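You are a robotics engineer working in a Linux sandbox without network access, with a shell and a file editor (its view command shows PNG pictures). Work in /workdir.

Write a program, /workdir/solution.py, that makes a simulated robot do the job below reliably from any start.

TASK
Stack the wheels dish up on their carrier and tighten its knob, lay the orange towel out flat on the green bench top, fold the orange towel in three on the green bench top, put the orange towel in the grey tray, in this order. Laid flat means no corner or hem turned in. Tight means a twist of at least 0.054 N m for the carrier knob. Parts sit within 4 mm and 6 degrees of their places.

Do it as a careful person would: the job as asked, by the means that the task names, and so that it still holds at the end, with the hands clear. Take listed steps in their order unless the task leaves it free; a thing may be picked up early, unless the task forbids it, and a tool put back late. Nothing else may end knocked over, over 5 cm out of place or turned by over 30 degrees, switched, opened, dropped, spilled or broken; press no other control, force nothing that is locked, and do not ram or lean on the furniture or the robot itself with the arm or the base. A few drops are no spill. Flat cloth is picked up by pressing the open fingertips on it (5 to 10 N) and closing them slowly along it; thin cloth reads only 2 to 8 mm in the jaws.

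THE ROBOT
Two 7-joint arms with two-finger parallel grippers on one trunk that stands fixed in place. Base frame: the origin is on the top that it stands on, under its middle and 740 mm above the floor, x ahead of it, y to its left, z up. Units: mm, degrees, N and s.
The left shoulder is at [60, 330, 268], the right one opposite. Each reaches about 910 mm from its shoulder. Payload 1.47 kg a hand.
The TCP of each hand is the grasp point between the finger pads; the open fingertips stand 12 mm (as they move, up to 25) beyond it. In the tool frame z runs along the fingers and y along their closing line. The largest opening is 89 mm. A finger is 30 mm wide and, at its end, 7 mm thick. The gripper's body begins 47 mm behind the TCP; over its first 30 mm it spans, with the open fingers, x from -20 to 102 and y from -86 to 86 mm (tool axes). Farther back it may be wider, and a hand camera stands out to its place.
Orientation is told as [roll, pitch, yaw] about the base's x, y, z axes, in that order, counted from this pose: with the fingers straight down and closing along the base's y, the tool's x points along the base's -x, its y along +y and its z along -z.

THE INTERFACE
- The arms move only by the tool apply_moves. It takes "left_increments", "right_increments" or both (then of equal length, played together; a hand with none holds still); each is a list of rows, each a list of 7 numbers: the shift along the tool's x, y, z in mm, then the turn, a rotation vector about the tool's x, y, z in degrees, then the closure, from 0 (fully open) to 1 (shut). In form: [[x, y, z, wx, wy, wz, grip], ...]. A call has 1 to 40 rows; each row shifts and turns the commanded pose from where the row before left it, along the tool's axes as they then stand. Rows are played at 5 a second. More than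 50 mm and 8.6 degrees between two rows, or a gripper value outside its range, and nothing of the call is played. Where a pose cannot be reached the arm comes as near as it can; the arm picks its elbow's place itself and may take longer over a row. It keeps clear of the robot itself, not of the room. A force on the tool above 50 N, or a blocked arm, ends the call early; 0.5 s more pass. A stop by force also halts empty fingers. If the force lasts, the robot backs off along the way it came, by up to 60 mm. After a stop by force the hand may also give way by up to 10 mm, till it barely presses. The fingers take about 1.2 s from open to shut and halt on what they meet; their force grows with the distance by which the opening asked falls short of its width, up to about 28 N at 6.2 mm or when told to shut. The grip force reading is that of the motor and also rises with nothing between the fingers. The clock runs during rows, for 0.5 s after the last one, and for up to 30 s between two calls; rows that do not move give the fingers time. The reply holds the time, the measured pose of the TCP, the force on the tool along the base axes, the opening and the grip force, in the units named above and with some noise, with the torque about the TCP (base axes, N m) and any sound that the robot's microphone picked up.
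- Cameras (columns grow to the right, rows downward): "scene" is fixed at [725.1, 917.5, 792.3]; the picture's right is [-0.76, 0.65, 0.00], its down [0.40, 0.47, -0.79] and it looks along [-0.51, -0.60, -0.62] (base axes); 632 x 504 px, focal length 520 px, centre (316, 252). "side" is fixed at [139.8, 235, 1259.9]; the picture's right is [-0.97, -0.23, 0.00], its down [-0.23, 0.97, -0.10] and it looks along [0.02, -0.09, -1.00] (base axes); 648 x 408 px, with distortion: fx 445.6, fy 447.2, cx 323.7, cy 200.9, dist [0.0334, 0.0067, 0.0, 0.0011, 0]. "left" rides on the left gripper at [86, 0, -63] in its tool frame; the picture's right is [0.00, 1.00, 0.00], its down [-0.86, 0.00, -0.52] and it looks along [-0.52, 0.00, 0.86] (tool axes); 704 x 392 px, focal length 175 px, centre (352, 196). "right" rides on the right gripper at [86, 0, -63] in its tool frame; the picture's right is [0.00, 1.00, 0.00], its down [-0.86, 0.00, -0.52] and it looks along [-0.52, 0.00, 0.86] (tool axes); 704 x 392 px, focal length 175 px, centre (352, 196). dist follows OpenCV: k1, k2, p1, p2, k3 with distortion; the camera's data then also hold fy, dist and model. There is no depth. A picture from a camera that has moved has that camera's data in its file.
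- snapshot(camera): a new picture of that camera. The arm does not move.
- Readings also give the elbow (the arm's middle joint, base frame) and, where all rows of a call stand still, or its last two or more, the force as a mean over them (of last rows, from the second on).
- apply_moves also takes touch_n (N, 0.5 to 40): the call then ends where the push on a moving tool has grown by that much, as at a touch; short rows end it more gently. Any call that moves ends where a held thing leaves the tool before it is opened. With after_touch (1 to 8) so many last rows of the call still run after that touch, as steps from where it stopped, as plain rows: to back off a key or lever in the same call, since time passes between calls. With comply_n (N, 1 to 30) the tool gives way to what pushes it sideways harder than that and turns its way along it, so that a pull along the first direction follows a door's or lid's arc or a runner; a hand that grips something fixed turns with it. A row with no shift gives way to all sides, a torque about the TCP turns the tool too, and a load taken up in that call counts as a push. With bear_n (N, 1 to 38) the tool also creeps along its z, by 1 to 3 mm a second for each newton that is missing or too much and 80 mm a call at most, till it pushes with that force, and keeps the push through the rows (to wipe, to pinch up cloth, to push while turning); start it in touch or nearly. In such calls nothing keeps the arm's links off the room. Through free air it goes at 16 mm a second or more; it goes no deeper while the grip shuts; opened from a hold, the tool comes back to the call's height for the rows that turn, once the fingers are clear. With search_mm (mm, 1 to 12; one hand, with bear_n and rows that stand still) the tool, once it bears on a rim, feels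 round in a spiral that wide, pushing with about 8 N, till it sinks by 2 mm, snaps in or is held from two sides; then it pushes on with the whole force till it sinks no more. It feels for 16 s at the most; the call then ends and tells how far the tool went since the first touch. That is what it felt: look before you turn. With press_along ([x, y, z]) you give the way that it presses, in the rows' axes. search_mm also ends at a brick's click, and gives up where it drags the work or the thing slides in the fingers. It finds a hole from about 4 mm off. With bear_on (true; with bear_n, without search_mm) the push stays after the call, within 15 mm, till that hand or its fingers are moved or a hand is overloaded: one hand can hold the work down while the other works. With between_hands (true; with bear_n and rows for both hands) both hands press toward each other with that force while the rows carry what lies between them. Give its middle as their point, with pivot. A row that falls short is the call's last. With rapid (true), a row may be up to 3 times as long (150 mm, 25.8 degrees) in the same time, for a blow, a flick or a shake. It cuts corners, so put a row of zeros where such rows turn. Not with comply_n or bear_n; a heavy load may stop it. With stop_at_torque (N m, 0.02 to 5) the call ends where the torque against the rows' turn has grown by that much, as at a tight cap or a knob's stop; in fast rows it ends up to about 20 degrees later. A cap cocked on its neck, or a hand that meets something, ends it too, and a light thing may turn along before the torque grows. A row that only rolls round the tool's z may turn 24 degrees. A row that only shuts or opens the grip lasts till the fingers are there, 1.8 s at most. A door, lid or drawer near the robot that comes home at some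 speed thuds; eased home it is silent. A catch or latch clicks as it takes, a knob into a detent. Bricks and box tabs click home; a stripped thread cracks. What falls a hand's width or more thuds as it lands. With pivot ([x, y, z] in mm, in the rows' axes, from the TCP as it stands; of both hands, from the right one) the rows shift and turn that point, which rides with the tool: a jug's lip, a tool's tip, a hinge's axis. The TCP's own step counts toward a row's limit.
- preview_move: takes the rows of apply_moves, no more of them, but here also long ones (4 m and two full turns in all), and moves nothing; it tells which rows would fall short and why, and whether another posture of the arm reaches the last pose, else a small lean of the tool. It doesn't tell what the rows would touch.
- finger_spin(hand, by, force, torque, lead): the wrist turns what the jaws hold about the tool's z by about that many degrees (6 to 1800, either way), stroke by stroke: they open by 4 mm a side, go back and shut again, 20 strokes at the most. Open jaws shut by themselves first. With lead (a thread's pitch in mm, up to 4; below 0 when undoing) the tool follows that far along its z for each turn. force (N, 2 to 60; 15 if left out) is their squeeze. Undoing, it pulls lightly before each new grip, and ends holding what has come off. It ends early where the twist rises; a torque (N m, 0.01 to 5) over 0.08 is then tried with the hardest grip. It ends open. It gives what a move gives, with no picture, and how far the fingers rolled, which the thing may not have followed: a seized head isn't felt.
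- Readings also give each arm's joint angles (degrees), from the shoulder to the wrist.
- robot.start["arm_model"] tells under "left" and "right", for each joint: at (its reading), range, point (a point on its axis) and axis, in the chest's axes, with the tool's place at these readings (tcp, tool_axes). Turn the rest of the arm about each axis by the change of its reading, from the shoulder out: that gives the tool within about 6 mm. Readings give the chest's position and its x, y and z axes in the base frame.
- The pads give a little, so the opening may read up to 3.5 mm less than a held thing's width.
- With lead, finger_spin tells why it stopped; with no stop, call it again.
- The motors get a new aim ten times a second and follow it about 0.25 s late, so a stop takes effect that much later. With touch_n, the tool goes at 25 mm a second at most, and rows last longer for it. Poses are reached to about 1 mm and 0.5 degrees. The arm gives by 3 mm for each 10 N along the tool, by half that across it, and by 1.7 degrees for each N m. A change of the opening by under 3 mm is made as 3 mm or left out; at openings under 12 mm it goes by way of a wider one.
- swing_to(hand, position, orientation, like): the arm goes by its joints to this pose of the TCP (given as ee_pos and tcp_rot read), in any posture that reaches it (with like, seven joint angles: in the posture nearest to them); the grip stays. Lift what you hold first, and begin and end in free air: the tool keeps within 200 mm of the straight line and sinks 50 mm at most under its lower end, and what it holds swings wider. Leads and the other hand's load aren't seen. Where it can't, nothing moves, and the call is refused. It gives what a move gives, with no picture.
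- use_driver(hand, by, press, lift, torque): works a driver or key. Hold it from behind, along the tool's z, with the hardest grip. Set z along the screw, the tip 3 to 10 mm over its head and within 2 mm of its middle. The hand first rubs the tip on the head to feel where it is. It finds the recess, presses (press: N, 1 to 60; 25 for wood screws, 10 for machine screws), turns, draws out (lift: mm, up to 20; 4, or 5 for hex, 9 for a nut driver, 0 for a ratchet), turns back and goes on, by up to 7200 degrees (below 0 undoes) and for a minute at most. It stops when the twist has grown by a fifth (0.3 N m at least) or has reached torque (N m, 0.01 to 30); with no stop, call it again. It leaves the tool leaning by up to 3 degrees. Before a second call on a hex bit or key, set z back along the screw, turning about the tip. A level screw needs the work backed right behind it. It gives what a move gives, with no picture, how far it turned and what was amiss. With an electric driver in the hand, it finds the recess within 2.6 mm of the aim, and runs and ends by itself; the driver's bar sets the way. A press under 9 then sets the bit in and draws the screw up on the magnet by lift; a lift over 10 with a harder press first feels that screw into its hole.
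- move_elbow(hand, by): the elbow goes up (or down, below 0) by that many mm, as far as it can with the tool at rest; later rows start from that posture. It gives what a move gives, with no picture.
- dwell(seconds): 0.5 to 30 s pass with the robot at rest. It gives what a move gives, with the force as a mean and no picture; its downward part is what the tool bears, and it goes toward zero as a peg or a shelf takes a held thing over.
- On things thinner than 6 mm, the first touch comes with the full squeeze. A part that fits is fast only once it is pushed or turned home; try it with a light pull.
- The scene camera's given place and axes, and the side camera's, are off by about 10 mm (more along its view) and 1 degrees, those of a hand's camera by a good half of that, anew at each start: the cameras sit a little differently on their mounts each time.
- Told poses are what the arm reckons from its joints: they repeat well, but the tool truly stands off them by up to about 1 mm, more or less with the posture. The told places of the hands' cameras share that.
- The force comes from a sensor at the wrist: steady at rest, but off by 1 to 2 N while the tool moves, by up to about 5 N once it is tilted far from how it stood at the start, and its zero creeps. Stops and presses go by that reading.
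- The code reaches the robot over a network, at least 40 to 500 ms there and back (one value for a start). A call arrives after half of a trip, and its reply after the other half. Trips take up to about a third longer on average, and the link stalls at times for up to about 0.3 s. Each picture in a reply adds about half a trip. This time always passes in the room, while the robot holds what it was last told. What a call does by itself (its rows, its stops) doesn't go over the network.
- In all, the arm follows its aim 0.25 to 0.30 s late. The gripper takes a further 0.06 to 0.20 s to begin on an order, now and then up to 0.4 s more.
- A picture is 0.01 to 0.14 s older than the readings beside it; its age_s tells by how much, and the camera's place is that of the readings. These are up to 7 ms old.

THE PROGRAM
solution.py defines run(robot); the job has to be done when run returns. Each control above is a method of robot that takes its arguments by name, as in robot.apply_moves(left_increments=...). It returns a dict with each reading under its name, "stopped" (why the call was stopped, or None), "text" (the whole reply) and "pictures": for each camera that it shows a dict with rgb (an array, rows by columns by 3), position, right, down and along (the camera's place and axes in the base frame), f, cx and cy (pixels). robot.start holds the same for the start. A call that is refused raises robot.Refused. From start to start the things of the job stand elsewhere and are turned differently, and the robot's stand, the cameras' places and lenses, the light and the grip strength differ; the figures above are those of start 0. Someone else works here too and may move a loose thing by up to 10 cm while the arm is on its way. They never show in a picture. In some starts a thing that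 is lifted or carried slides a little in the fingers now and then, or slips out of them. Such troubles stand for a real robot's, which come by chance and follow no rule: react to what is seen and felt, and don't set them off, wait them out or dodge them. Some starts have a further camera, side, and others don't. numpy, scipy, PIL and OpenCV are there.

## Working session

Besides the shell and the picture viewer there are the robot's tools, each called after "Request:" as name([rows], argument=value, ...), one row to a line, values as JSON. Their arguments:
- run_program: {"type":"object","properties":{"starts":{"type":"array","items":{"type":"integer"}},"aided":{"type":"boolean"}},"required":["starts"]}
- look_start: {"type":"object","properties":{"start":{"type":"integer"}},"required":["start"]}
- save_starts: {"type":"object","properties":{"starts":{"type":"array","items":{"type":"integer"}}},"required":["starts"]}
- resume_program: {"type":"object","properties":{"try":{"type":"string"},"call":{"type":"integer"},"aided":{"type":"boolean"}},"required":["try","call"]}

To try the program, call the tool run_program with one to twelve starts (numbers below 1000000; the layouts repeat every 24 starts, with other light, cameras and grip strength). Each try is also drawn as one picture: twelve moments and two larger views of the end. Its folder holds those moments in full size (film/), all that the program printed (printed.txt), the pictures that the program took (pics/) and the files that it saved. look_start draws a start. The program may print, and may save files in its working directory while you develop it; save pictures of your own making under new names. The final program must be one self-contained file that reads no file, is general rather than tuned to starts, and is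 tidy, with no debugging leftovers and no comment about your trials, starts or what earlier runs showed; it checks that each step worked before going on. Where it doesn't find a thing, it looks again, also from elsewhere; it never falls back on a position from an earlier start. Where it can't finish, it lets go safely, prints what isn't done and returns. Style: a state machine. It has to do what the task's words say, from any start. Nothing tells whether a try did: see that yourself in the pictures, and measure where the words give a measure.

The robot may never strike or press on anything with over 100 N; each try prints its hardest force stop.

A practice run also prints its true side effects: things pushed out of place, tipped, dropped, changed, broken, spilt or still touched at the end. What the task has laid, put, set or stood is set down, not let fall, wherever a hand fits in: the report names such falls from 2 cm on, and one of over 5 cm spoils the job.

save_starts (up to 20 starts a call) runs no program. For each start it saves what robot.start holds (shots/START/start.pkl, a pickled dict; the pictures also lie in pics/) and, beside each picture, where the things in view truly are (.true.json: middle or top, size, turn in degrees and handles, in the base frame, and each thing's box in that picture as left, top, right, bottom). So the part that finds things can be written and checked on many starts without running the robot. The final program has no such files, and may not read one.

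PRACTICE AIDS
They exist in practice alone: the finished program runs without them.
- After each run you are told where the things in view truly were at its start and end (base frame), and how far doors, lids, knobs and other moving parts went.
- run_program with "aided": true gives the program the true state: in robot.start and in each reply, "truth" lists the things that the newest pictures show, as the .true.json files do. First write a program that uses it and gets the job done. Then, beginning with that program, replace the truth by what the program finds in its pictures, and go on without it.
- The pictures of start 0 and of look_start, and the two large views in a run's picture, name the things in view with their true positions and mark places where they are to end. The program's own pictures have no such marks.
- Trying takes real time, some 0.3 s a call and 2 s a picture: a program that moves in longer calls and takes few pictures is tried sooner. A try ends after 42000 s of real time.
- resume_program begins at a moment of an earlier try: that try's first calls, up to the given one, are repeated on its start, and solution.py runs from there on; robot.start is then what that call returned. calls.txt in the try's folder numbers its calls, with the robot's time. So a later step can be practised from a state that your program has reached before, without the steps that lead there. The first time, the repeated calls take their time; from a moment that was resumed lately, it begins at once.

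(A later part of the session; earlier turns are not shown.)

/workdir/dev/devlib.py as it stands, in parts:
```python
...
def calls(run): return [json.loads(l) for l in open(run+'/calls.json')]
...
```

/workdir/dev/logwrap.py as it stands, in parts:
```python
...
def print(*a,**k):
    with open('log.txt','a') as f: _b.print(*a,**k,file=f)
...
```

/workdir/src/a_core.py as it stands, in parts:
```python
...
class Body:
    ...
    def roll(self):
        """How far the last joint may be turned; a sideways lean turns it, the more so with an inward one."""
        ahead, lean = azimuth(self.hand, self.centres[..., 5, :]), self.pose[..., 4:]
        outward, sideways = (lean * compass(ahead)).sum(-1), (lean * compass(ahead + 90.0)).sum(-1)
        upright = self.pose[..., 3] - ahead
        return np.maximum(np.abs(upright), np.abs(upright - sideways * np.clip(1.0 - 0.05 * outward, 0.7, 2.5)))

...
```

Request:
run_program(starts=[18,17,0,3,1,2,4,6,7,9,14,15], aided=true)

```text
start 18: the program ran to its end; ended at 977 s after 436 calls; force stops 0; side effects: none; picture: runs/008_start18/film.png
truly, at the start (base frame, mm): wheel carrier middle [250.0, 306.0, 64.0], turned 151.0 degrees; dish wheel middle [448.0, 382.0, 13.0], turned 97.0 degrees; dish wheel middle [445.0, 555.0, 13.0], turned 169.0 degrees; dish wheel middle [417.0, 466.0, 13.0], turned -106.0 degrees; dish wheel middle [151.0, 604.0, 13.0], turned -32.0 degrees; carrier knob middle [154.0, 419.0, 9.0], turned -125.0 degrees; orange towel middle [358.0, 129.0, 13.0], its own corners [[251.0, 24.0, 1.0], [254.0, 136.0, 1.0], [518.0, 213.0, 1.0], [425.0, 101.0, 26.0]], 42% lying open; green bench top top [180.0, 180.0, 0.0], turned 90.0 degrees; grey tray top [264.0, -128.0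, 4.0], turned 94.0 degrees; grey tray middle [264.0, -128.0, 13.0], turned 94.0 degrees
truly, at the end (base frame, mm): wheel carrier middle [248.0, 306.0, 64.0], turned 148.0 degrees; dish wheel middle [248.0, 306.0, 53.0], turned 85.0 degrees; dish wheel middle [248.0, 306.0, 79.0], turned 165.0 degrees; dish wheel middle [247.0, 306.0, 27.0], turned 166.0 degrees; dish wheel middle [248.0, 306.0, 105.0], turned -35.0 degrees; carrier knob middle [248.0, 306.0, 126.0], turned -141.0 degrees; orange towel middle [410.0, 166.0, 5.0], its own corners [[223.0, 98.0, 1.0], [375.0, 230.0, 1.0], [402.0, 226.0, 17.0], [491.0, 3.0, 2.0]], 66% lying open; green bench top top [180.0, 180.0, 0.0], turned 90.0 degrees; grey tray top [264.0, -128.0, 4.0], turned 94.0 degrees

start 17: the program ran to its end; ended at 1066 s after 447 calls; force stops 1, the hardest at 73 N; side effects: towel tray tipped; picture: runs/008_start17/film.png
truly, at the start (base frame, mm): wheel carrier middle [243.0, 199.0, 64.0], turned -69.0 degrees; dish wheel middle [124.0, 443.0, 13.0], turned 173.0 degrees; dish wheel middle [435.0, 227.0, 13.0], turned 37.0 degrees; dish wheel middle [260.0, 397.0, 13.0], turned 84.0 degrees; dish wheel middle [351.0, 328.0, 13.0], turned 2.0 degrees; carrier knob middle [138.0, 192.0, 9.0], turned -94.0 degrees; orange towel middle [278.0, -47.0, 19.0], its own corners [[225.0, -120.0, 1.0], [178.0, -27.0, 1.0], [440.0, -18.0, 1.0], [314.0, -175.0, 30.0]], 35% lying open; green bench top top [180.0, -20.0, 0.0], turned 90.0 degrees; grey tray top [329.0, -264.0, 4.0], turned 96.0 degrees; grey tray middle [329.0, -264.0, 13.0], turned 96.0 degrees
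truly, at the end (base frame, mm): wheel carrier middle [242.0, 198.0, 64.0], turned -75.0 degrees; dish wheel middle [242.0, 199.0, 105.0], turned 150.0 degrees; dish wheel middle [243.0, 198.0, 53.0], turned 21.0 degrees; dish wheel middle [243.0, 198.0, 79.0], turned -26.0 degrees; dish wheel middle [243.0, 198.0, 27.0], turned -12.0 degrees; carrier knob middle [242.0, 198.0, 126.0], turned 84.0 degrees; orange towel middle [189.0, -20.0, 8.0], its own corners [[247.0, -133.0, 13.0], [207.0, 104.0, 12.0], [266.0, 57.0, 8.0], [150.0, -139.0, 19.0]], 36% lying open; green bench top top [180.0, -20.0, 0.0], turned 90.0 degrees

start 0: the program ran to its end; ended at 895 s after 397 calls; force stops 0; side effects: none; picture: runs/008_start0/film.png
truly, at the start (base frame, mm): wheel carrier middle [357.0, 259.0, 64.0], turned -33.0 degrees; dish wheel middle [477.0, 326.0, 13.0], turned -72.0 degrees; dish wheel middle [444.0, 480.0, 13.0], turned -39.0 degrees; dish wheel middle [180.0, 527.0, 13.0], turned -99.0 degrees; dish wheel middle [217.0, 365.0, 13.0], turned -43.0 degrees; carrier knob middle [368.0, 480.0, 9.0], turned 125.0 degrees; orange towel middle [328.0, -2.0, 16.0], its own corners [[314.0, -66.0, 1.0], [235.0, -38.0, 1.0], [436.0, 109.0, 1.0], [444.0, -60.0, 22.0]], 34% lying open; green bench top top [180.0, 80.0, 0.0], turned 90.0 degrees; grey tray top [319.0, -248.0, 4.0], turned 117.0 degrees; grey tray middle [319.0, -248.0, 13.0], turned 117.0 degrees
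truly, at the end (base frame, mm): wheel carrier middle [354.0, 257.0, 64.0], turned -48.0 degrees; dish wheel middle [354.0, 257.0, 27.0], turned -91.0 degrees; dish wheel middle [354.0, 257.0, 79.0], turned -50.0 degrees; dish wheel middle [354.0, 257.0, 105.0], turned -119.0 degrees; dish wheel middle [354.0, 257.0, 53.0], turned -47.0 degrees; carrier knob middle [354.0, 257.0, 126.0], turned -95.0 degrees; orange towel middle [383.0, 18.0, 13.0], its own corners [[275.0, -104.0, 14.0], [436.0, -19.0, 11.0], [464.0, 183.0, 11.0], [297.0, 65.0, 11.0]], 49% lying open; green bench top top [180.0, 80.0, 0.0], turned 90.0 degrees; grey tray top [319.0, -248.0, 4.0], turned 117.0 degrees

start 3: the program ran to its end; ended at 876 s after 393 calls; force stops 2, the hardest at 92 N; side effects: tyre towel on the floor; picture: runs/008_start3/film.png
truly, at the start (base frame, mm): wheel carrier middle [136.0, 75.0, 64.0], turned 125.0 degrees; dish wheel middle [290.0, -54.0, 13.0], turned -165.0 degrees; dish wheel middle [440.0, 162.0, 13.0], turned 128.0 degrees; dish wheel middle [336.0, 91.0, 13.0], turned -127.0 degrees; dish wheel middle [218.0, 235.0, 13.0], turned -35.0 degrees; carrier knob middle [103.0, -84.0, 9.0], turned 60.0 degrees; orange towel middle [332.0, -292.0, 14.0], its own corners [[269.0, -350.0, 1.0], [234.0, -283.0, 1.0], [490.0, -277.0, 3.0], [382.0, -424.0, 1.0]], 42% lying open; green bench top top [180.0, -220.0, 0.0], turned 90.0 degrees; grey tray top [286.0, -557.0, 4.0], turned 69.0 degrees; grey tray middle [286.0, -557.0, 13.0], turned 69.0 degrees
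truly, at the end (base frame, mm): wheel carrier middle [137.0, 76.0, 64.0], turned 112.0 degrees; dish wheel middle [138.0, 76.0, 79.0], turned -159.0 degrees; dish wheel middle [137.0, 76.0, 105.0], turned 119.0 degrees; dish wheel middle [137.0, 76.0, 53.0], turned -139.0 degrees; dish wheel middle [138.0, 76.0, 27.0], turned -33.0 degrees; carrier knob middle [137.0, 76.0, 126.0], turned -70.0 degrees; orange towel middle [533.0, 68.0, -735.0], its own corners [[577.0, 26.0, -724.0], [454.0, 239.0, -739.0], [671.0, 141.0, -733.0], [613.0, -92.0, -739.0]], 58% lying open; green bench top top [180.0, -220.0, 0.0], turned 90.0 degrees; grey tray top [286.0, -557.0, 4.0], turned 69.0 degrees; grey tray middle [286.0, -557.0, 13.0], turned 69.0 degrees

start 1: the program ran to its end; ended at 909 s after 395 calls; force stops 0; side effects: none; picture: runs/008_start1/film.png
truly, at the start (base frame, mm): wheel carrier middle [231.0, -99.0, 64.0], turned -47.0 degrees; dish wheel middle [333.0, 155.0, 13.0], turned 85.0 degrees; dish wheel middle [434.0, 123.0, 13.0], turned -82.0 degrees; dish wheel middle [215.0, 229.0, 13.0], turned -97.0 degrees; dish wheel middle [295.0, 25.0, 13.0], turned 66.0 degrees; carrier knob middle [103.0, 29.0, 9.0], turned -46.0 degrees; orange towel middle [263.0, -284.0, 16.0], its own corners [[250.0, -377.0, 1.0], [193.0, -308.0, 1.0], [409.0, -216.0, 1.0], [299.0, -373.0, 1.0]], 32% lying open; green bench top top [180.0, -220.0, 0.0], turned 90.0 degrees; grey tray top [206.0, -526.0, 4.0], turned 98.0 degrees; grey tray middle [206.0, -526.0, 13.0], turned 98.0 degrees
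truly, at the end (base frame, mm): wheel carrier middle [231.0, -99.0, 64.0], turned -64.0 degrees; dish wheel middle [231.0, -99.0, 53.0], turned 68.0 degrees; dish wheel middle [231.0, -98.0, 79.0], turned -100.0 degrees; dish wheel middle [231.0, -98.0, 105.0], turned -131.0 degrees; dish wheel middle [231.0, -98.0, 27.0], turned 48.0 degrees; carrier knob middle [231.0, -99.0, 126.0], turned 40.0 degrees; orange towel middle [308.0, 121.0, 2.0], its own corners [[334.0, -97.0, 4.0], [508.0, 72.0, 10.0], [284.0, 338.0, 10.0], [108.0, 165.0, 12.0]], 98% lying open; green bench top top [180.0, -220.0, 0.0], turned 90.0 degrees; grey tray top [206.0, -526.0, 4.0], turned 98.0 degrees; grey tray middle [206.0, -526.0, 13.0], turned 98.0 degrees

start 2: the program ran to its end; ended at 1003 s after 437 calls; force stops 0; side effects: none; picture: runs/008_start2/film.png
truly, at the start (base frame, mm): wheel carrier middle [387.0, -47.0, 64.0], turned 82.0 degrees; dish wheel middle [108.0, -89.0, 13.0], turned -41.0 degrees; dish wheel middle [446.0, 171.0, 13.0], turned -5.0 degrees; dish wheel middle [130.0, 227.0, 13.0], turned -3.0 degrees; dish wheel middle [239.0, 14.0, 13.0], turned -43.0 degrees; carrier knob middle [147.0, 54.0, 9.0], turned 6.0 degrees; orange towel middle [294.0, -280.0, 18.0], its own corners [[284.0, -377.0, 1.0], [204.0, -323.0, 1.0], [411.0, -152.0, 1.0], [433.0, -330.0, 1.0]], 37% lying open; green bench top top [180.0, -220.0, 0.0], turned 90.0 degrees; grey tray top [219.0, -614.0, 4.0], turned 71.0 degrees; grey tray middle [219.0, -614.0, 13.0], turned 71.0 degrees
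truly, at the end (base frame, mm): wheel carrier middle [386.0, -47.0, 64.0], turned 68.0 degrees; dish wheel middle [387.0, -48.0, 79.0], turned -55.0 degrees; dish wheel middle [387.0, -47.0, 53.0], turned -19.0 degrees; dish wheel middle [386.0, -48.0, 105.0], turned -17.0 degrees; dish wheel middle [386.0, -47.0, 27.0], turned -92.0 degrees; carrier knob middle [386.0, -47.0, 126.0], turned -140.0 degrees; orange towel middle [306.0, 162.0, 4.0], its own corners [[252.0, -47.0, 4.0], [134.0, 162.0, 5.0], [337.0, 354.0, 6.0], [500.0, 184.0, 1.0]], 88% lying open; green bench top top [180.0, -220.0, 0.0], turned 90.0 degrees; grey tray top [219.0, -614.0, 4.0], turned 71.0 degrees; grey tray middle [219.0, -614.0, 13.0], turned 71.0 degrees

start 4: the program ran to its end; ended at 1050 s after 469 calls; force stops 0; side effects: none; picture: runs/008_start4/film.png
truly, at the start (base frame, mm): wheel carrier middle [255.0, -54.0, 64.0], turned 163.0 degrees; dish wheel middle [375.0, -88.0, 13.0], turned 176.0 degrees; dish wheel middle [414.0, 238.0, 13.0], turned 67.0 degrees; dish wheel middle [114.0, -20.0, 13.0], turned 115.0 degrees; dish wheel middle [382.0, 45.0, 13.0], turned 124.0 degrees; carrier knob middle [497.0, 39.0, 9.0], turned 114.0 degrees; orange towel middle [309.0, -283.0, 18.0], its own corners [[263.0, -345.0, 1.0], [210.0, -261.0, 1.0], [409.0, -270.0, 1.0], [319.0, -315.0, 6.0]], 30% lying open; green bench top top [180.0, -220.0, 0.0], turned 90.0 degrees; grey tray top [194.0, -545.0, 4.0], turned 95.0 degrees; grey tray middle [194.0, -545.0, 13.0], turned 95.0 degrees
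truly, at the end (base frame, mm): wheel carrier middle [256.0, -53.0, 64.0], turned 154.0 degrees; dish wheel middle [256.0, -54.0, 27.0], turned 168.0 degrees; dish wheel middle [256.0, -54.0, 79.0], turned 58.0 degrees; dish wheel middle [257.0, -54.0, 105.0], turned 106.0 degrees; dish wheel middle [257.0, -54.0, 53.0], turned 114.0 degrees; carrier knob middle [256.0, -53.0, 126.0], turned -119.0 degrees; orange towel middle [283.0, 159.0, 5.0], its own corners [[88.0, 122.0, 1.0], [224.0, 337.0, 2.0], [313.0, 265.0, 18.0], [410.0, 33.0, 1.0]], 73% lying open; green bench top top [180.0, -220.0, 0.0], turned 90.0 degrees; grey tray top [194.0, -545.0, 4.0], turned 95.0 degrees; grey tray middle [194.0, -545.0, 13.0], turned 95.0 degrees

start 6: the program ran to its end; ended at 915 s after 410 calls; force stops 0; side effects: none; picture: runs/008_start6/film.png
truly, at the start (base frame, mm): wheel carrier middle [316.0, -64.0, 64.0], turned 119.0 degrees; dish wheel middle [203.0, -95.0, 13.0], turned -18.0 degrees; dish wheel middle [483.0, 16.0, 13.0], turned -170.0 degrees; dish wheel middle [454.0, 152.0, 13.0], turned 39.0 degrees; dish wheel middle [293.0, 79.0, 13.0], turned 39.0 degrees; carrier knob middle [249.0, 165.0, 9.0], turned -73.0 degrees; orange towel middle [316.0, -301.0, 17.0], its own corners [[248.0, -391.0, 1.0], [211.0, -280.0, 1.0], [451.0, -271.0, 3.0], [395.0, -421.0, 1.0]], 40% lying open; green bench top top [180.0, -220.0, 0.0], turned 90.0 degrees; grey tray top [223.0, -555.0, 4.0], turned 104.0 degrees; grey tray middle [223.0, -555.0, 13.0], turned 104.0 degrees
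truly, at the end (base frame, mm): wheel carrier middle [315.0, -62.0, 64.0], turned 99.0 degrees; dish wheel middle [315.0, -62.0, 27.0], turned -35.0 degrees; dish wheel middle [314.0, -62.0, 79.0], turned 174.0 degrees; dish wheel middle [315.0, -62.0, 105.0], turned 19.0 degrees; dish wheel middle [315.0, -62.0, 53.0], turned 18.0 degrees; carrier knob middle [315.0, -62.0, 126.0], turned 149.0 degrees; orange towel middle [448.0, 158.0, 8.0], its own corners [[484.0, 347.0, 1.0], [433.0, 129.0, 8.0], [425.0, 17.0, 8.0], [459.0, 67.0, 30.0]], 32% lying open; green bench top top [180.0, -220.0, 0.0], turned 90.0 degrees; grey tray top [223.0, -555.0, 4.0], turned 104.0 degrees; grey tray middle [223.0, -555.0, 13.0], turned 104.0 degrees

start 7: the program ran to its end; ended at 922 s after 349 calls; force stops 0; side effects: none; picture: runs/008_start7/film.png
truly, at the start (base frame, mm): wheel carrier middle [419.0, 278.0, 64.0], turned 156.0 degrees; dish wheel middle [319.0, 76.0, 13.0], turned 172.0 degrees; dish wheel middle [163.0, 77.0, 13.0], turned 6.0 degrees; dish wheel middle [258.0, 315.0, 13.0], turned -42.0 degrees; dish wheel middle [229.0, 216.0, 13.0], turned 127.0 degrees; carrier knob middle [441.0, 116.0, 9.0], turned 95.0 degrees; orange towel middle [344.0, -176.0, 13.0], its own corners [[296.0, -246.0, 1.0], [262.0, -158.0, 1.0], [496.0, -143.0, 4.0], [399.0, -209.0, 9.0]], 38% lying open; green bench top top [180.0, -120.0, 0.0], turned 90.0 degrees; grey tray top [315.0, -448.0, 4.0], turned 116.0 degrees; grey tray middle [315.0, -448.0, 13.0], turned 116.0 degrees
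truly, at the end (base frame, mm): wheel carrier middle [420.0, 277.0, 64.0], turned 155.0 degrees; dish wheel middle [420.0, 277.0, 79.0], turned 171.0 degrees; dish wheel middle [420.0, 278.0, 105.0], turned 24.0 degrees; dish wheel middle [420.0, 277.0, 27.0], turned -43.0 degrees; dish wheel middle [420.0, 277.0, 53.0], turned 81.0 degrees; carrier knob middle [420.0, 277.0, 126.0], turned -11.0 degrees; orange towel middle [374.0, -47.0, 8.0], its own corners [[503.0, 77.0, 1.0], [443.0, -92.0, 1.0], [265.0, -153.0, 3.0], [325.0, -42.0, 1.0]], 57% lying open; green bench top top [180.0, -120.0, 0.0], turned 90.0 degrees; grey tray top [315.0, -448.0, 4.0], turned 116.0 degrees; grey tray middle [315.0, -448.0, 13.0], turned 116.0 degrees

start 9: the program ran to its end; ended at 1024 s after 462 calls; force stops 0; side effects: none; picture: runs/008_start9/film.png
truly, at the start (base frame, mm): wheel carrier middle [344.0, 340.0, 64.0], turned -38.0 degrees; dish wheel middle [314.0, 104.0, 13.0], turned -18.0 degrees; dish wheel middle [501.0, 162.0, 13.0], turned -23.0 degrees; dish wheel middle [461.0, 73.0, 13.0], turned 79.0 degrees; dish wheel middle [215.0, 207.0, 13.0], turned 64.0 degrees; carrier knob middle [248.0, 19.0, 9.0], turned 81.0 degrees; orange towel middle [301.0, -174.0, 16.0], its own corners [[257.0, -247.0, 1.0], [229.0, -150.0, 1.0], [427.0, -162.0, 1.0], [375.0, -291.0, 1.0]], 37% lying open; green bench top top [180.0, -120.0, 0.0], turned 90.0 degrees; grey tray top [303.0, -460.0, 4.0], turned 77.0 degrees; grey tray middle [303.0, -460.0, 13.0], turned 77.0 degrees
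truly, at the end (base frame, mm): wheel carrier middle [343.0, 339.0, 64.0], turned -41.0 degrees; dish wheel middle [343.0, 338.0, 53.0], turned -21.0 degrees; dish wheel middle [343.0, 338.0, 27.0], turned -26.0 degrees; dish wheel middle [343.0, 338.0, 79.0], turned 79.0 degrees; dish wheel middle [343.0, 338.0, 105.0], turned 106.0 degrees; carrier knob middle [343.0, 339.0, 126.0], turned -151.0 degrees; orange towel middle [299.0, -460.0, 11.0], its own corners [[423.0, -477.0, 19.0], [193.0, -393.0, 18.0], [169.0, -487.0, 12.0], [395.0, -555.0, 13.0]], 32% lying open; green bench top top [180.0, -120.0, 0.0], turned 90.0 degrees; grey tray top [303.0, -460.0, 4.0], turned 77.0 degrees; grey tray middle [303.0, -460.0, 13.0], turned 77.0 degrees

start 14: the program ran to its end; ended at 793 s after 347 calls; force stops 0; side effects: none; picture: runs/008_start14/film.png
truly, at the start (base frame, mm): wheel carrier middle [204.0, -80.0, 64.0], turned 125.0 degrees; dish wheel middle [389.0, 33.0, 13.0], turned -143.0 degrees; dish wheel middle [485.0, 49.0, 13.0], turned 61.0 degrees; dish wheel middle [103.0, 46.0, 13.0], turned 128.0 degrees; dish wheel middle [202.0, 193.0, 13.0], turned 82.0 degrees; carrier knob middle [350.0, 205.0, 9.0], turned 18.0 degrees; orange towel middle [266.0, -286.0, 15.0], its own corners [[221.0, -344.0, 1.0], [170.0, -252.0, 1.0], [435.0, -252.0, 1.0], [299.0, -427.0, 1.0]], 42% lying open; green bench top top [180.0, -220.0, 0.0], turned 90.0 degrees; grey tray top [302.0, -621.0, 4.0], turned 63.0 degrees; grey tray middle [302.0, -621.0, 13.0], turned 63.0 degrees
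truly, at the end (base frame, mm): wheel carrier middle [206.0, -77.0, 64.0], turned 111.0 degrees; dish wheel middle [205.0, -77.0, 27.0], turned -133.0 degrees; dish wheel middle [206.0, -77.0, 79.0], turned 50.0 degrees; dish wheel middle [206.0, -76.0, 105.0], turned 126.0 degrees; dish wheel middle [206.0, -77.0, 53.0], turned 71.0 degrees; carrier knob middle [206.0, -77.0, 126.0], turned 96.0 degrees; orange towel middle [318.0, -589.0, 14.0], its own corners [[248.0, -647.0, 5.0], [298.0, -673.0, 5.0], [480.0, -544.0, 7.0], [248.0, -450.0, 11.0]], 47% lying open; green bench top top [180.0, -220.0, 0.0], turned 90.0 degrees; grey tray top [302.0, -621.0, 4.0], turned 63.0 degrees; grey tray middle [302.0, -621.0, 13.0], turned 63.0 degrees

start 15: the program ran to its end; ended at 971 s after 438 calls; force stops 0; side effects: none; picture: runs/008_start15/film.png
truly, at the start (base frame, mm): wheel carrier middle [371.0, 210.0, 64.0], turned -95.0 degrees; dish wheel middle [263.0, 99.0, 13.0], turned 64.0 degrees; dish wheel middle [417.0, 39.0, 13.0], turned -107.0 degrees; dish wheel middle [47.0, 112.0, 13.0], turned -126.0 degrees; dish wheel middle [147.0, 8.0, 13.0], turned 47.0 degrees; carrier knob middle [229.0, 25.0, 9.0], turned -174.0 degrees; orange towel middle [313.0, -204.0, 17.0], its own corners [[302.0, -294.0, 1.0], [219.0, -233.0, 1.0], [415.0, -74.0, 1.0], [402.0, -297.0, 1.0]], 39% lying open; green bench top top [180.0, -120.0, 0.0], turned 90.0 degrees; grey tray top [333.0, -469.0, 4.0], turned 106.0 degrees; grey tray middle [333.0, -469.0, 13.0], turned 106.0 degrees
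truly, at the end (base frame, mm): wheel carrier middle [362.0, 218.0, 64.0], turned -100.0 degrees; dish wheel middle [361.0, 217.0, 27.0], turned 57.0 degrees; dish wheel middle [361.0, 218.0, 53.0], turned -112.0 degrees; dish wheel middle [362.0, 218.0, 105.0], turned -165.0 degrees; dish wheel middle [362.0, 218.0, 79.0], turned 44.0 degrees; carrier knob middle [362.0, 218.0, 126.0], turned 118.0 degrees; orange towel middle [420.0, -14.0, 6.0], its own corners [[337.0, -154.0, 3.0], [308.0, 86.0, 7.0], [384.0, 107.0, 16.0], [416.0, -128.0, 13.0]], 48% lying open; green bench top top [180.0, -120.0, 0.0], turned 90.0 degrees; grey tray top [333.0, -469.0, 4.0], turned 106.0 degrees; grey tray middle [333.0, -469.0, 13.0], turned 106.0 degrees
```

```bash
cd /workdir; cat > dev/story.py <<'E'
"""one line per towel op, with the truth at the next look: story.py RUN starts"""
import sys,re; sys.path.insert(0,'/workdir/dev')
from devlib import *
def nums(s): return ' '.join(str(round(float(x))) for x in re.findall(r'-?\d+\.?\d*',s))
for s in sys.argv[2:]:
    run=f'/workdir/runs/{sys.argv[1]}_start{s}'; C=calls(run); TR={c['n']:t for c in C for t in c['r'].get('truth') or [] if t['name']=='orange towel'}
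    L=open(run+'/log.txt').read().splitlines(); marks=[(i,m[1],int(m[2]),float(m[3])) for i,l in enumerate(L) for m in [re.match(r'DEV ([A-Z_]+) (\d+) ([\d.]+)',l)] if m]+[(len(L),'END',10**6,0)]
    print('\n==',s,end=''); on=False
    for (i,name,n,t),(j,_,n2,_) in zip(marks,marks[1:]):
        on|='TOWEL' in name; body=L[i+1:j]
        if not on:
            for l in body:
                if not l.startswith('DEV'): print('\n  !!',n,l[:110],end='')
            continue
        if name.startswith('CHECK'):
            k=[k for k in TR if n<k<=n2]
            if k: T=TR[k[-1]]; c=np.array(T['own_corners'])[:,:2]; print(f" => #{k[0]} {T['lies_open']} z{T['top_z']:.0f}",nums(str(np.linalg.norm(c-np.roll(c,-1,0),axis=1))),end='')
        elif name not in('LAY_TOWEL','SURVEY','FREE_HANDS'): print(f'\n {name[:4]}#{n} t{t:.0f}',end='')
        last=[l for l in body if l.startswith('DEV outline')][-1:]
        for l in body:
            w=l.split()
            if not l.startswith('DEV'): print(' !!',l[:70],end='')
            elif l in last: print(' |',' '.join(nums(l).split()[3:6]),end='')
            elif w[1]=='flat': print(' |',' '.join(nums(l).split()[:6]),end='')
            elif w[1]=='site': print(' span',nums(l).split()[3],end='')
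            elif w[1] in('side','drag','fold'): print('',*w[2:],end='')
            elif w[1]=='widths' and (name[0]!='L' or min(eval(l[11:]))<1.2): print(' w',np.round(eval(l[11:]),1),end='')
            elif w[2:3]==['moved']: print(' MOVED',w[1],end='')
print()
E
python3 dev/story.py 008 18 17 0 3 1 2
```

```text
== 18
  !! 107 PICK_PART: the knob is not where it was => #178 0.42 z46 112 275 146 191 | 297 172 42
 LIFT#179 t328 span 228 same 5 => #192 0.88 z35 234 335 250 299 | 367 271 91
 LIFT#193 t378 span 230 same 5 => #205 0.85 z29 236 327 199 319 | 357 269 87
 LIFT#208 t423 span 234 same 185 => #219 0.99 z13 248 344 255 347 | 356 262 98 | 252 251 0 4 343 344
 SMOO#224 t476 365 0.0 0
 LIFT#224 t476 span 228 same 5 => #246 0.98 z16 252 335 253 343 | 354 269 99 | 259 268 2 2 338 332
 SMOO#251 t535 186 0.0 -14
 LIFT#251 t535 span 225 same 185 => #265 0.99 z11 248 345 254 344 | 357 266 99
 LIFT#267 t584 span 233 same 5 => #290 0.98 z15 252 339 252 346 | 353 268 99 | 257 264 1 2 342 337
 SMOO#295 t639 185 0.0 -15
 LIFT#295 t639 span 231 same 185 => #309 0.98 z14 242 341 254 344 | 352 262 97 | 254 245 0 3 338 343
 SMOO#314 t689 365 5.0 0
 LIFT#314 t689 span 231 same 5 => #332 0.97 z15 249 338 251 345 | 351 266 98 | 254 262 0 3 342 334
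 SMOO#337 t741 185 0.0 -14
 LIFT#337 t741 span 231 same 185 => #347 0.98 z13 245 348 251 339 | 359 265 100
 LIFT#349 t788 w [0.4] => #358 0.99 z12 245 348 253 345 | 357 263 100 | 255 249 0 0 346 341
 SMOO#363 t818 362 5.0 0
 FOLD#363 t818 182 0 231 185 V1 0 [0, 0] w [2.  1.3] w [2.  0.7] => #379 0.69 z27 247 120 221 320 | 301 260 67
 LIFT#382 t847 span 267 same 0 => #396 0.64 z23 172 112 241 282 | 295 272 63
 LIFT#397 t900 span 251 same 5 => #430 0.66 z32 201 27 240 284 | 312 275 68 !! Not done: lay the towel out flat, fold the towel in three, put the tow
== 17 => #160 0.35 z60 104 262 201 105 | 223 220 34
 LIFT#161 t356 span 224 same 5 => #195 0.98 z11 252 344 246 352 | 353 255 96 | 248 248 0 3 348 341
 SMOO#201 t445 185 45.0 -4 => #208 0.99 z8 257 351 246 355 | 353 255 96 | 252 247 0 2 352 348
 SMOO#216 t480 186 15.0 -7 => #229 0.99 z8 257 351 246 355 | 355 257 97 | 252 247 0 2 352 350
 FOLD#235 t514 186 0 220 169 V2 0 [0, 0] w [2.7 2.7] w [2.7 2.7] => #255 0.64 z19 256 123 242 115 | 265 222 61
 FOLD#261 t564 364 -17 227 156 V2 1 [0, 30] w [2.7 2.3] w [2.7 2. ] => #275 0.33 z20 245 68 243 71 | 264 114 31
 LIFT#276 t595 span 237 same 5 => #295 0.32 z26 244 24 217 90 | 267 144 31
 LIFT#298 t654 span 238 same 185 => #307 0.68 z21 241 186 248 134 | 273 257 68
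 LIFT#310 t713 span 207 same 5 => #321 0.95 z16 244 315 242 346 | 346 262 94 | 256 254 0 11 338 316
 SMOO#326 t767 183 45.0 -4 => #334 1.0 z9 245 337 248 352 | 354 259 97 | 257 247 0 2 349 335
 SMOO#339 t792 184 30.0 -3 => #350 1.0 z9 244 336 249 351 | 354 259 97 | 255 248 0 2 345 336
 SMOO#355 t821 183 10.0 -10
 LIFT#355 t821 span 227 same 5 => #376 0.97 z15 243 322 251 342 | 344 263 95 | 255 266 0 3 336 319
 SMOO#381 t891 185 45.0 -4 => #392 1.0 z9 244 336 254 349 | 352 260 97 | 256 253 0 0 346 335
 FOLD#397 t921 184 0 227 169 V0 0 [0, 0] w [3.1 3.5] w [2.7 2.7] => #411 0.63 z20 243 86 252 103 | 260 216 59
 FOLD#412 t959 366 -6 223 150 V0 1 [-15, 0] w [2.7 3.1] w [2.7 2.3] => #426 0.27 z31 239 19 255 40 | 264 90 24
 LIFT#427 t997 span 240 same 185 => #441 0.36 z29 240 75 228 97 | 265 161 35 !! Not done: lay the towel out flat, fold the towel in three, put the tow
== 0 => #150 0.34 z55 84 249 169 130 | 239 180 34
 LIFT#151 t262 span 274 same -75 => #163 0.7 z29 140 306 158 278 | 370 201 69
 LIFT#166 t317 span 174 same 10 => #180 0.94 z18 230 303 213 345 | 352 257 93 | 224 217 0 1 342 334
 SMOO#185 t373 194 45.0 -4 => #192 0.98 z14 236 336 237 348 | 358 256 97 | 250 234 0 2 346 334
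 SMOO#197 t394 193 30.0 -4 => #205 0.98 z12 238 336 240 349 | 357 257 96 | 251 234 0 1 346 335
 SMOO#211 t419 193 0.0 -4
 LIFT#211 t419 span 224 same 10 => #229 0.97 z15 235 320 242 341 | 349 260 95 | 249 246 0 6 339 319
 SMOO#238 t492 191 45.0 -3 => #244 0.99 z10 240 337 245 348 | 356 257 97 | 252 243 0 0 345 335
 SMOO#250 t518 191 20.0 -7 => #259 0.99 z10 240 336 245 348 | 356 257 97 | 251 244 0 0 346 333
 FOLD#265 t544 11 -9 227 197 V3 0 [0, 0] w [8.1 2.9] w [2.9 2.9] => #282 0.58 z22 230 142 246 131 | 259 202 54
 LIFT#283 t571 span 227 same 190 => #295 0.52 z23 235 55 247 51 | 265 188 51
 LIFT#301 t625 !! LIFT_TOWEL: the towel slipped out !! LAY_TOWEL: stopped in row 4 (right hand): the held thing left the tool => #331 0.24 z48 136 41 123 22 | 182 148 24
 LIFT#332 t694 span 168 same 190 => #344 0.45 z34 184 117 147 75 | 280 196 45
 LIFT#350 t754 w [0.  2.9] => #364 0.46 z32 172 120 148 69 | 288 196 46
 LIFT#368 t788 span 0 same 550 => #377 0.3 z41 40 166 131 65 | 283 152 30
 LIFT#380 t838 span 165 same 10 => #393 0.49 z43 182 204 204 170 | 280 235 48 !! Not done: lay the towel out flat, fold the towel in three, put the tow
== 3 => #154 0.42 z48 76 256 182 135 | 269 203 41
 LIFT#155 t330 span 183 same 75 => #167 0.82 z22 248 313 169 344 | 344 243 81
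 LIFT#169 t389 span 225 same 255 => #180 0.99 z12 251 350 253 345 | 354 256 97 | 250 253 0 2 347 341
 SMOO#187 t448 432 45.0 -3 => #193 1.0 z12 251 353 257 353 | 356 259 98 | 256 251 0 1 350 349
 FOLD#200 t482 72 0 230 183 V4 0 [0, 0] w [2.4 2.9] w [2.4 2.9] => #213 0.63 z34 230 154 256 133 !! CHECK_TOWEL: the right arm fell short of its goal !! SURVEY: stopped in row 1 (left hand): the arm was blocked (hand on the !! SURVEY: stopped in row 2 (right hand): the force on the tool passed it !! SURVEY: stopped in row 3 (right hand): the force on the tool passed it => #251 0.63 z34 230 154 256 133 MOVED tray | 257 218 59
 FOLD#252 t566 254 0 232 166 V4 1 [0, 0] w [2.  2.9] w [2.  2.9] => #266 0.33 z22 241 58 230 87 | 267 113 30
 LIFT#267 t594 w [ 0.  11.2] => #273 0.33 z22 244 57 240 86 | 266 114 31
 LIFT#274 t613 w [ 0.  11.7] => #281 0.32 z21 244 57 241 81 | 268 114 31
 LIFT#282 t637 span 222 same 180 => #293 0.29 z26 231 71 225 41 | 266 125 27
 LIFT#296 t691 span 239 same 0 => #317 0.58 z-717 246 238 240 123 !! CHECK_TOWEL: the towel is not where it was !! CHECK_TOWEL: the towel is not in view !! CHECK_TOWEL: the towel is not in view !! CHECK_TOWEL: the towel is not in view !! CHECK_TOWEL: the towel is not in view !! CHECK_TOWEL: the towel is not in view !! CHECK_TOWEL: the towel is not in view !! CHECK_TOWEL: the towel is not in view => #391 0.58 z-717 246 238 240 123 !! CHECK_TOWEL: the towel is not in view !! Not done: lay the towel out flat, fold the towel in three, put the tow
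== 1 => #151 0.32 z65 90 235 192 49 | 242 192 31
 LIFT#152 t256 span 230 same -40 => #174 0.79 z21 220 279 250 230 | 312 263 78
 LIFT#175 t319 span 221 same -40 => #185 0.78 z30 250 247 225 239 | 297 260 79
 LIFT#186 t366 span 217 same 140 => #196 0.94 z15 236 349 244 330 | 348 257 92 | 245 239 0 14 345 326
 SMOO#201 t415 322 35.0 -6 => #207 1.0 z11 248 354 249 344 | 358 258 98 | 249 247 0 0 352 343
 SMOO#212 t437 321 0.0 -4
 LIFT#212 t437 span 224 same 140 => #223 0.97 z12 239 334 248 335 | 347 261 95 | 247 253 0 0 328 332
 SMOO#228 t488 321 35.0 -6 => #234 1.0 z11 240 347 252 342 | 358 259 98 | 251 252 0 0 341 339
 FOLD#241 t513 141 -4 226 195 V5 0 [0, 0] w [1.9 2.6] w [1.9 2.6] => #253 0.63 z22 239 100 237 98 | 265 217 60
 FOLD#254 t536 312 -15 221 177 V5 1 [0, -15] w [2.6 2.9] w [2.6 2.9] => #268 0.26 z50 147 34 201 41 | 239 135 24
 LIFT#271 t562 span 186 same -40 => #283 0.27 z49 177 25 193 151 | 239 168 26
 LIFT#286 t609 span 335 same -20 => #299 0.6 z29 250 223 197 331 | 327 244 57
 LIFT#302 t661 !! LIFT_TOWEL: the towel slipped out span 0 same 140 !! LAY_TOWEL: an arm fell short with the towel => #326 0.43 z34 131 148 90 314 | 356 134 41
 LIFT#327 t728 span 0 same 495 => #337 0.43 z31 106 239 70 196 | 334 180 43
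 LIFT#338 t761 span 0 same 135 => #350 0.45 z27 245 265 132 278 | 419 188 45
 LIFT#360 t820 span 212 same -45 => #373 0.97 z15 239 342 243 344 | 357 257 97 | 249 243 0 8 342 339
 SMOO#380 t878 132 35.0 0 => #386 0.98 z15 243 348 247 346 | 359 258 98 | 253 245 0 8 345 345 !! Not done: fold the towel in three, put the towel in the tray
== 2 => #137 0.37 z73 96 268 179 156 | 251 191 37
 LIFT#138 t283 span 207 same 40 => #165 0.93 z20 244 318 241 337 | 343 260 92 | 256 246 0 11 335 317
 SMOO#170 t363 219 45.0 -10 => #178 0.99 z9 242 331 251 352 | 355 257 96 | 254 249 0 0 349 329
 SMOO#184 t394 220 15.0 -5 => #193 1.0 z9 244 332 251 354 | 355 257 97 | 253 249 0 0 350 330
 SMOO#199 t426 220 0.0 -3
 LIFT#199 t426 span 220 same 40 => #219 0.98 z13 243 330 245 348 | 350 258 96 | 254 247 0 0 343 328
 SMOO#224 t490 220 45.0 -10 => #234 0.99 z12 242 333 247 352 | 353 258 97 | 255 247 0 0 348 330
 SMOO#240 t523 221 10.0 -3
 LIFT#240 t523 span 219 same 40 => #258 0.98 z14 241 332 242 345 | 351 257 95 | 252 244 0 0 341 328
 SMOO#263 t586 221 45.0 -10 => #275 0.99 z14 243 333 247 349 | 353 259 96 | 254 245 0 0 346 331
 FOLD#281 t621 221 0 216 185 V1 0 [0, 0] w [2.6 2.9] w [2.6 3.5] => #296 0.62 z23 243 139 244 110 | 261 217 57
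 FOLD#297 t654 410 -22 145 167 V1 1 [30, 0] w [0.  2.6] => #309 0.61 z22 237 135 246 107 !! CHECK_TOWEL: the right arm fell short of its goal => #319 0.61 z22 237 135 246 107 | 262 214 57
 FOLD#322 t698 409 -37 215 164 V1 1 [60, 0] w [0.  2.9] => #333 0.61 z22 240 139 246 104 | 264 216 58
 FOLD#334 t720 409 -38 217 150 V0 1 [60, 0] w [1.3 3.8] w [0.6 2.9] => #350 0.4 z22 240 128 242 61 | 260 180 37
 LIFT#352 t758 span 352 same -45 => #381 0.32 z36 204 153 167 158 | 333 139 29
 LIFT#384 t845 span 340 same 135 => #397 0.63 z27 172 272 199 343 | 364 214 61
 LIFT#405 t922 span 213 same 40 => #433 0.88 z27 240 279 236 339 | 336 259 86 !! Not done: lay the towel out flat, fold the towel in three, put the tow
```

```bash
cd /workdir; python3 dev/story.py 008 4 6 7 9 14 15
```

```text
== 4 => #134 0.3 z59 99 199 101 64 | 241 163 31
 LIFT#135 t276 span 183 same -35 => #156 0.65 z34 235 220 153 189 | 278 245 65
 LIFT#157 t342 span 214 same 145 => #168 0.96 z16 243 333 253 343 | 348 260 95 | 253 259 0 0 318 338
 SMOO#175 t395 332 40.0 -4 => #181 1.0 z10 246 349 254 351 | 355 260 99 | 253 244 0 1 346 350
 SMOO#186 t417 332 0.0 -3
 LIFT#186 t417 span 220 same -35 => #199 0.97 z14 250 344 249 336 | 346 261 95 | 250 249 0 6 332 341
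 SMOO#204 t472 147 15.0 -13 => #214 0.99 z11 252 348 252 344 | 353 263 98 | 250 252 2 1 342 346
 SMOO#219 t496 148 15.0 -13 => #231 0.99 z9 252 348 252 349 | 351 260 97 | 248 248 1 0 343 344
 SMOO#238 t523 148 20.0 -16 => #247 1.0 z9 253 348 252 349 | 355 263 99 | 251 252 1 0 346 346
 LIFT#252 t545 span 234 same -35 => #263 0.97 z19 254 344 235 337 | 356 262 97 | 253 249 0 5 334 340
 SMOO#268 t591 145 15.0 -9 => #279 0.99 z12 252 350 248 351 | 353 261 97 | 251 252 1 0 349 346
 FOLD#285 t622 146 0 228 197 V3 0 [0, 0] w [1.7 2.3] w [1.7 1.7] => #299 0.58 z32 250 132 193 133 | 261 211 57
 LIFT#302 t648 span 239 same -35 => #312 0.47 z36 254 85 243 68 | 272 161 44
 LIFT#315 t696 span 223 same 145 => #327 0.97 z14 244 343 249 334 | 347 260 95 | 253 241 2 4 339 330
 SMOO#333 t749 326 30.0 -6 => #340 0.99 z12 248 348 250 347 | 355 260 97 | 254 250 0 2 347 345
 SMOO#345 t776 326 0.0 -4
 LIFT#345 t776 span 231 same -35 => #358 0.95 z18 252 336 238 334 | 345 262 95 | 251 253 0 5 326 335
 SMOO#363 t830 144 15.0 -9 => #377 0.99 z19 254 347 242 346 | 353 260 97 | 255 252 0 0 342 344
 SMOO#383 t866 145 40.0 -12 => #391 1.0 z18 254 348 244 345 | 353 259 97 | 252 251 0 0 337 346
 SMOO#408 t904 145 10.0 -27
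 LIFT#408 t904 span 221 same -35 => #418 0.95 z17 254 340 236 339 | 344 259 94 | 253 250 0 9 331 337
 SMOO#423 t958 147 15.0 -13 => #432 0.97 z18 256 346 238 346 | 354 262 97 | 253 250 0 9 339 345
 FOLD#437 t980 147 -3 220 195 V5 0 [0, 15] w [1.7 0.9] => #447 0.98 z20 254 336 239 337 | 343 261 96 | 253 245 0 0 336 334
 FOLD#452 t1010 147 -3 217 195 V5 0 [0, 15] w [1.7 1.2] w [1.7 0.9] => #464 0.73 z32 254 114 252 334 | 314 254 69 !! Not done: lay the towel out flat, fold the towel in three, put the tow
== 6 => #142 0.4 z54 117 240 160 150 | 261 213 39
 LIFT#143 t246 span 204 same 40 => #160 0.95 z21 255 327 178 348 | 351 261 94 | 250 206 0 0 343 331
 SMOO#165 t312 228 20.0 -19 => #173 0.97 z20 255 340 184 351 | 359 258 96 | 252 209 0 0 348 346
 SMOO#181 t342 229 25.0 -13 => #194 0.97 z20 256 341 183 351 | 360 262 96 | 251 212 0 0 349 344
 SMOO#200 t375 229 0.0 -9
 LIFT#200 t375 span 229 same 220 => #215 0.95 z15 252 334 247 330 | 346 263 95 | 242 261 1 4 339 335
 SMOO#221 t438 581 15.0 -11 => #230 0.97 z9 256 328 246 324 | 343 260 94 | 252 242 3 0 335 338
 SMOO#236 t469 580 5.0 -8
 LIFT#236 t469 span 237 same 220 => #257 0.93 z16 242 317 251 310 | 333 263 92 | 246 265 0 1 322 322
 SMOO#265 t536 400 45.0 -6 => #273 0.97 z10 248 326 254 324 | 342 261 95 | 250 252 0 0 335 334
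 FOLD#278 t559 221 -4 234 183 V4 0 [0, 0] w [2.5 2.5] w [2.5 2.5] => #296 0.56 z25 242 136 231 115 | 262 200 54
 LIFT#298 t590 span 243 same 220 => #315 0.83 z17 237 256 249 240 | 297 264 82
 LIFT#317 t652 span 243 same 40 => #340 0.8 z16 247 232 239 237 | 289 263 80
 LIFT#341 t701 span 234 same 220 => #368 0.82 z17 230 250 229 256 | 303 263 83
 LIFT#370 t767 span 228 same 220 => #384 0.88 z17 238 289 245 298 | 325 266 87
 LIFT#386 t826 span 0 same 400 => #396 0.33 z36 229 115 72 284 | 366 119 33
 LIFT#397 t868 span 269 same -5 => #406 0.32 z30 224 112 60 281 | 354 121 29 !! Not done: lay the towel out flat, fold the towel in three, put the tow
== 7
  !! 51 BRING_OVER_ROD: stopped in row 3 (left hand): the held thing left the tool; the commanded pose is now the meas
  !! 106 BRING_OVER_ROD: stopped in row 5 (left hand): the held thing left the tool; the commanded pose is now the meas => #178 0.38 z48 94 234 117 109 | 272 167 37
 LIFT#179 t340 span 204 same 0 => #196 0.71 z25 89 328 248 316 | 335 246 69
 LIFT#201 t408 !! LIFT_TOWEL: the towel slipped out span 0 same 360 => #213 0.56 z20 95 290 61 348 | 368 164 55
 LIFT#214 t465 span 278 same 0 => #233 0.69 z28 204 159 195 303 | 317 257 67
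 LIFT#236 t529 span 169 same 180 => #246 0.89 z22 218 215 197 335 | 345 254 88
 LIFT#248 t576 span 0 same 0 => #258 0.58 z23 170 248 187 230 | 409 164 56
 LIFT#259 t613 span 268 same 180 => #273 0.58 z34 226 241 155 235 | 311 255 57
 LIFT#276 t671 span 219 same 0 => #295 0.86 z21 214 257 238 320 | 345 258 85
 LIFT#298 t726 w [2.9 0.9] => #305 0.88 z17 211 275 243 319 | 350 256 87
 LIFT#308 t753 span 207 same 180 => #320 0.87 z24 219 256 237 334 | 335 258 87
 LIFT#321 t812 span 0 same 0 => #331 0.55 z27 166 258 205 221 | 415 180 55
 LIFT#332 t856 span 133 same 0 => #345 0.57 z36 179 188 126 214 | 326 208 56 !! Not done: lay the towel out flat, fold the towel in three, put the tow
== 9
  !! 104 SET_ASIDE: stopped in row 5 (left hand): the held thing left the tool; the commanded pose is now the measured  => #198 0.37 z63 101 198 139 126 | 249 203 38
 LIFT#199 t351 span 196 same 0 => #230 0.9 z24 256 346 183 339 | 349 254 89
 LIFT#231 t422 span 240 same 180 !! LAY_TOWEL: stopped in row 39 (right hand): the held thing left the too span 0 same 0 => #246 0.58 z32 94 295 88 306 | 375 176 58
 LIFT#247 t496 span 347 same 0 => #261 0.66 z31 228 306 38 267 | 328 237 64
 LIFT#264 t549 w [0.  3.3] => #274 0.68 z34 234 312 43 258 | 333 249 67
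 LIFT#276 t578 span 0 same 360 => #287 0.42 z30 130 204 129 228 | 368 136 41
 LIFT#288 t621 span 0 same 360 => #297 0.39 z33 199 181 198 185 | 374 134 37
 LIFT#298 t659 span 275 same 0 => #311 0.51 z35 92 269 235 155 | 286 241 49
 LIFT#314 t711 span 215 same 180 => #326 0.9 z18 250 306 250 340 | 343 256 91 | 248 249 0 0 332 312
 SMOO#336 t777 358 45.0 0 => #342 0.98 z12 254 339 252 351 | 354 255 96 | 252 248 0 0 346 337
 FOLD#347 t800 179 0 224 195 V5 0 [0, 0] w [0.7 1.3] => #359 0.95 z12 250 331 253 344 | 349 258 94 | 247 249 0 0 338 330
 FOLD#364 t829 179 0 219 195 V5 0 [0, 0] w [0.3 0.7] => #376 0.95 z15 249 327 253 345 | 349 258 94 | 246 248 0 0 341 326
 FOLD#381 t859 179 0 217 169 V0 0 [0, 0] w [2.6 2.6] w [2.6 2.6] => #396 0.65 z19 247 121 251 127 | 257 229 61
 FOLD#397 t896 355 -3 214 189 V5 1 [0, 15] w [2.6 1.3] !! FOLD_TOWEL: stopped in row 3 (right hand): the held thing left the too => #419 0.65 z19 246 129 250 122 | 253 228 60
 FOLD#420 t936 355 -4 212 188 V5 1 [0, 15] w [3.3 2. ] w [2.6 2. ] => #433 0.33 z24 247 97 248 95 | 261 112 30
 STOW#434 t963 w [5.9] => #451 0.31 z35 243 96 229 80 | 261 123 30
 PAT_#453 t1007 | 260 125 32 !! Not done: lay the towel out flat
== 14 => #134 0.42 z50 105 265 222 114 | 242 220 43
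 LIFT#135 t271 span 223 same -45 => #162 0.97 z15 255 346 250 331 MOVED tray | 347 260 95 | 248 256 0 3 331 345
 SMOO#167 t352 140 10.0 -16
 LIFT#167 t352 span 227 same 135 => #176 0.99 z11 252 346 252 347 MOVED tray | 347 258 96 | 250 250 0 0 341 340
 SMOO#181 t406 316 30.0 -4 => #188 1.0 z10 252 351 255 355 | 352 258 97 | 253 249 0 0 347 349
 SMOO#193 t429 315 0.0 -4
 LIFT#193 t429 span 227 same -45 => #207 0.96 z16 220 291 252 338 | 349 259 94 | 253 259 0 2 333 301
 SMOO#212 t482 136 25.0 -4 => #218 0.98 z10 225 297 255 347 MOVED tray | 350 262 96 | 257 253 0 0 343 305
 SMOO#224 t510 135 10.0 -6
 LIFT#224 t510 span 226 same -45 => #236 0.98 z16 250 341 251 342 MOVED tray | 346 261 95 | 248 258 0 3 336 337
 SMOO#241 t559 135 10.0 -6
 LIFT#241 t559 span 219 same 135 => #250 0.99 z12 254 342 253 345 | 347 261 96 | 253 254 0 0 337 338
 SMOO#255 t605 315 45.0 -7 => #264 1.0 z8 255 352 255 351 MOVED tray | 355 261 99 | 253 251 0 0 349 349
 FOLD#271 t637 135 -4 229 169 V0 0 [0, 0] w [2.9 2.9] w [2.9 2.9] => #284 0.67 z18 256 123 251 136 MOVED tray | 262 230 63
 FOLD#285 t668 313 -3 225 164 V0 1 [0, -15] w [3.6 2.3] w [2.9 2.3] => #297 0.34 z24 248 73 252 104 | 261 117 31
 STOW#298 t696 w [2.3] => #327 0.47 z41 50 223 252 201 | 261 214 45
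 PAT_#336 t774 | 260 208 43 !! Not done: put the towel in the tray
== 15
  !! 94 CHECK_CARRIER: no loose wheel is in view => #160 0.39 z66 103 252 223 100 | 256 203 39
 LIFT#161 t315 span 222 same 0 => #191 0.97 z15 253 347 246 340 | 352 255 96 | 249 250 0 1 334 342
 SMOO#196 t390 180 45.0 -3 => #205 1.0 z10 257 351 248 352 | 355 256 98 | 251 244 0 2 349 347
 SMOO#210 t419 180 20.0 -6 => #217 1.0 z10 258 351 248 352 | 354 258 98 | 255 246 0 1 348 348
 SMOO#225 t450 180 5.0 -12
 LIFT#225 t450 span 231 same 180 => #237 0.98 z15 241 349 251 348 | 348 257 95 | 248 239 1 15 343 343
 SMOO#243 t508 361 45.0 -3 => #249 1.0 z9 250 351 254 353 | 356 258 98 | 252 248 1 2 350 349
 FOLD#254 t528 181 -3 232 197 V3 0 [0, -15] w [2.9 2.6] w [1.6 2.6] => #267 0.58 z24 251 158 228 136 | 261 201 53
 LIFT#268 t550 span 233 same 0 => #285 0.53 z28 243 90 243 58 | 266 198 52
 LIFT#288 t608 span 229 same 0 => #305 0.57 z31 244 164 251 72 | 269 216 56
 LIFT#308 t657 span 219 same 180 => #319 0.91 z15 244 340 256 297 | 339 263 91 | 253 248 0 8 335 309
 SMOO#324 t709 359 45.0 0 => #331 0.98 z15 250 351 256 318 | 352 259 96 | 253 249 0 0 347 329
 SMOO#336 t731 357 25.0 0 => #342 1.0 z9 252 351 257 349 | 355 259 97 | 254 249 0 1 347 345
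 SMOO#347 t751 358 0.0 0
 LIFT#347 t751 span 228 same 0 => #361 0.97 z15 251 329 257 347 | 344 264 95 | 247 261 1 0 344 329
 SMOO#366 t813 181 45.0 -1 => #377 1.0 z8 256 352 258 353 | 355 261 99 | 252 255 1 0 349 349
 FOLD#384 t848 0 -6 243 183 V4 0 [0, 0] w [2.6 0.6] => #398 0.98 z9 236 337 258 343 | 353 261 97 | 236 255 0 0 341 335
 FOLD#404 t883 180 -7 240 183 V4 0 [0, 15] w [2.6 2.9] w [2.6 2.6] => #417 0.58 z20 239 124 242 132 | 261 204 56
 LIFT#419 t911 span 231 same 0 => #432 0.48 z29 242 79 237 83 | 268 183 47 !! Not done: lay the towel out flat, fold the towel in three, put the tow
```

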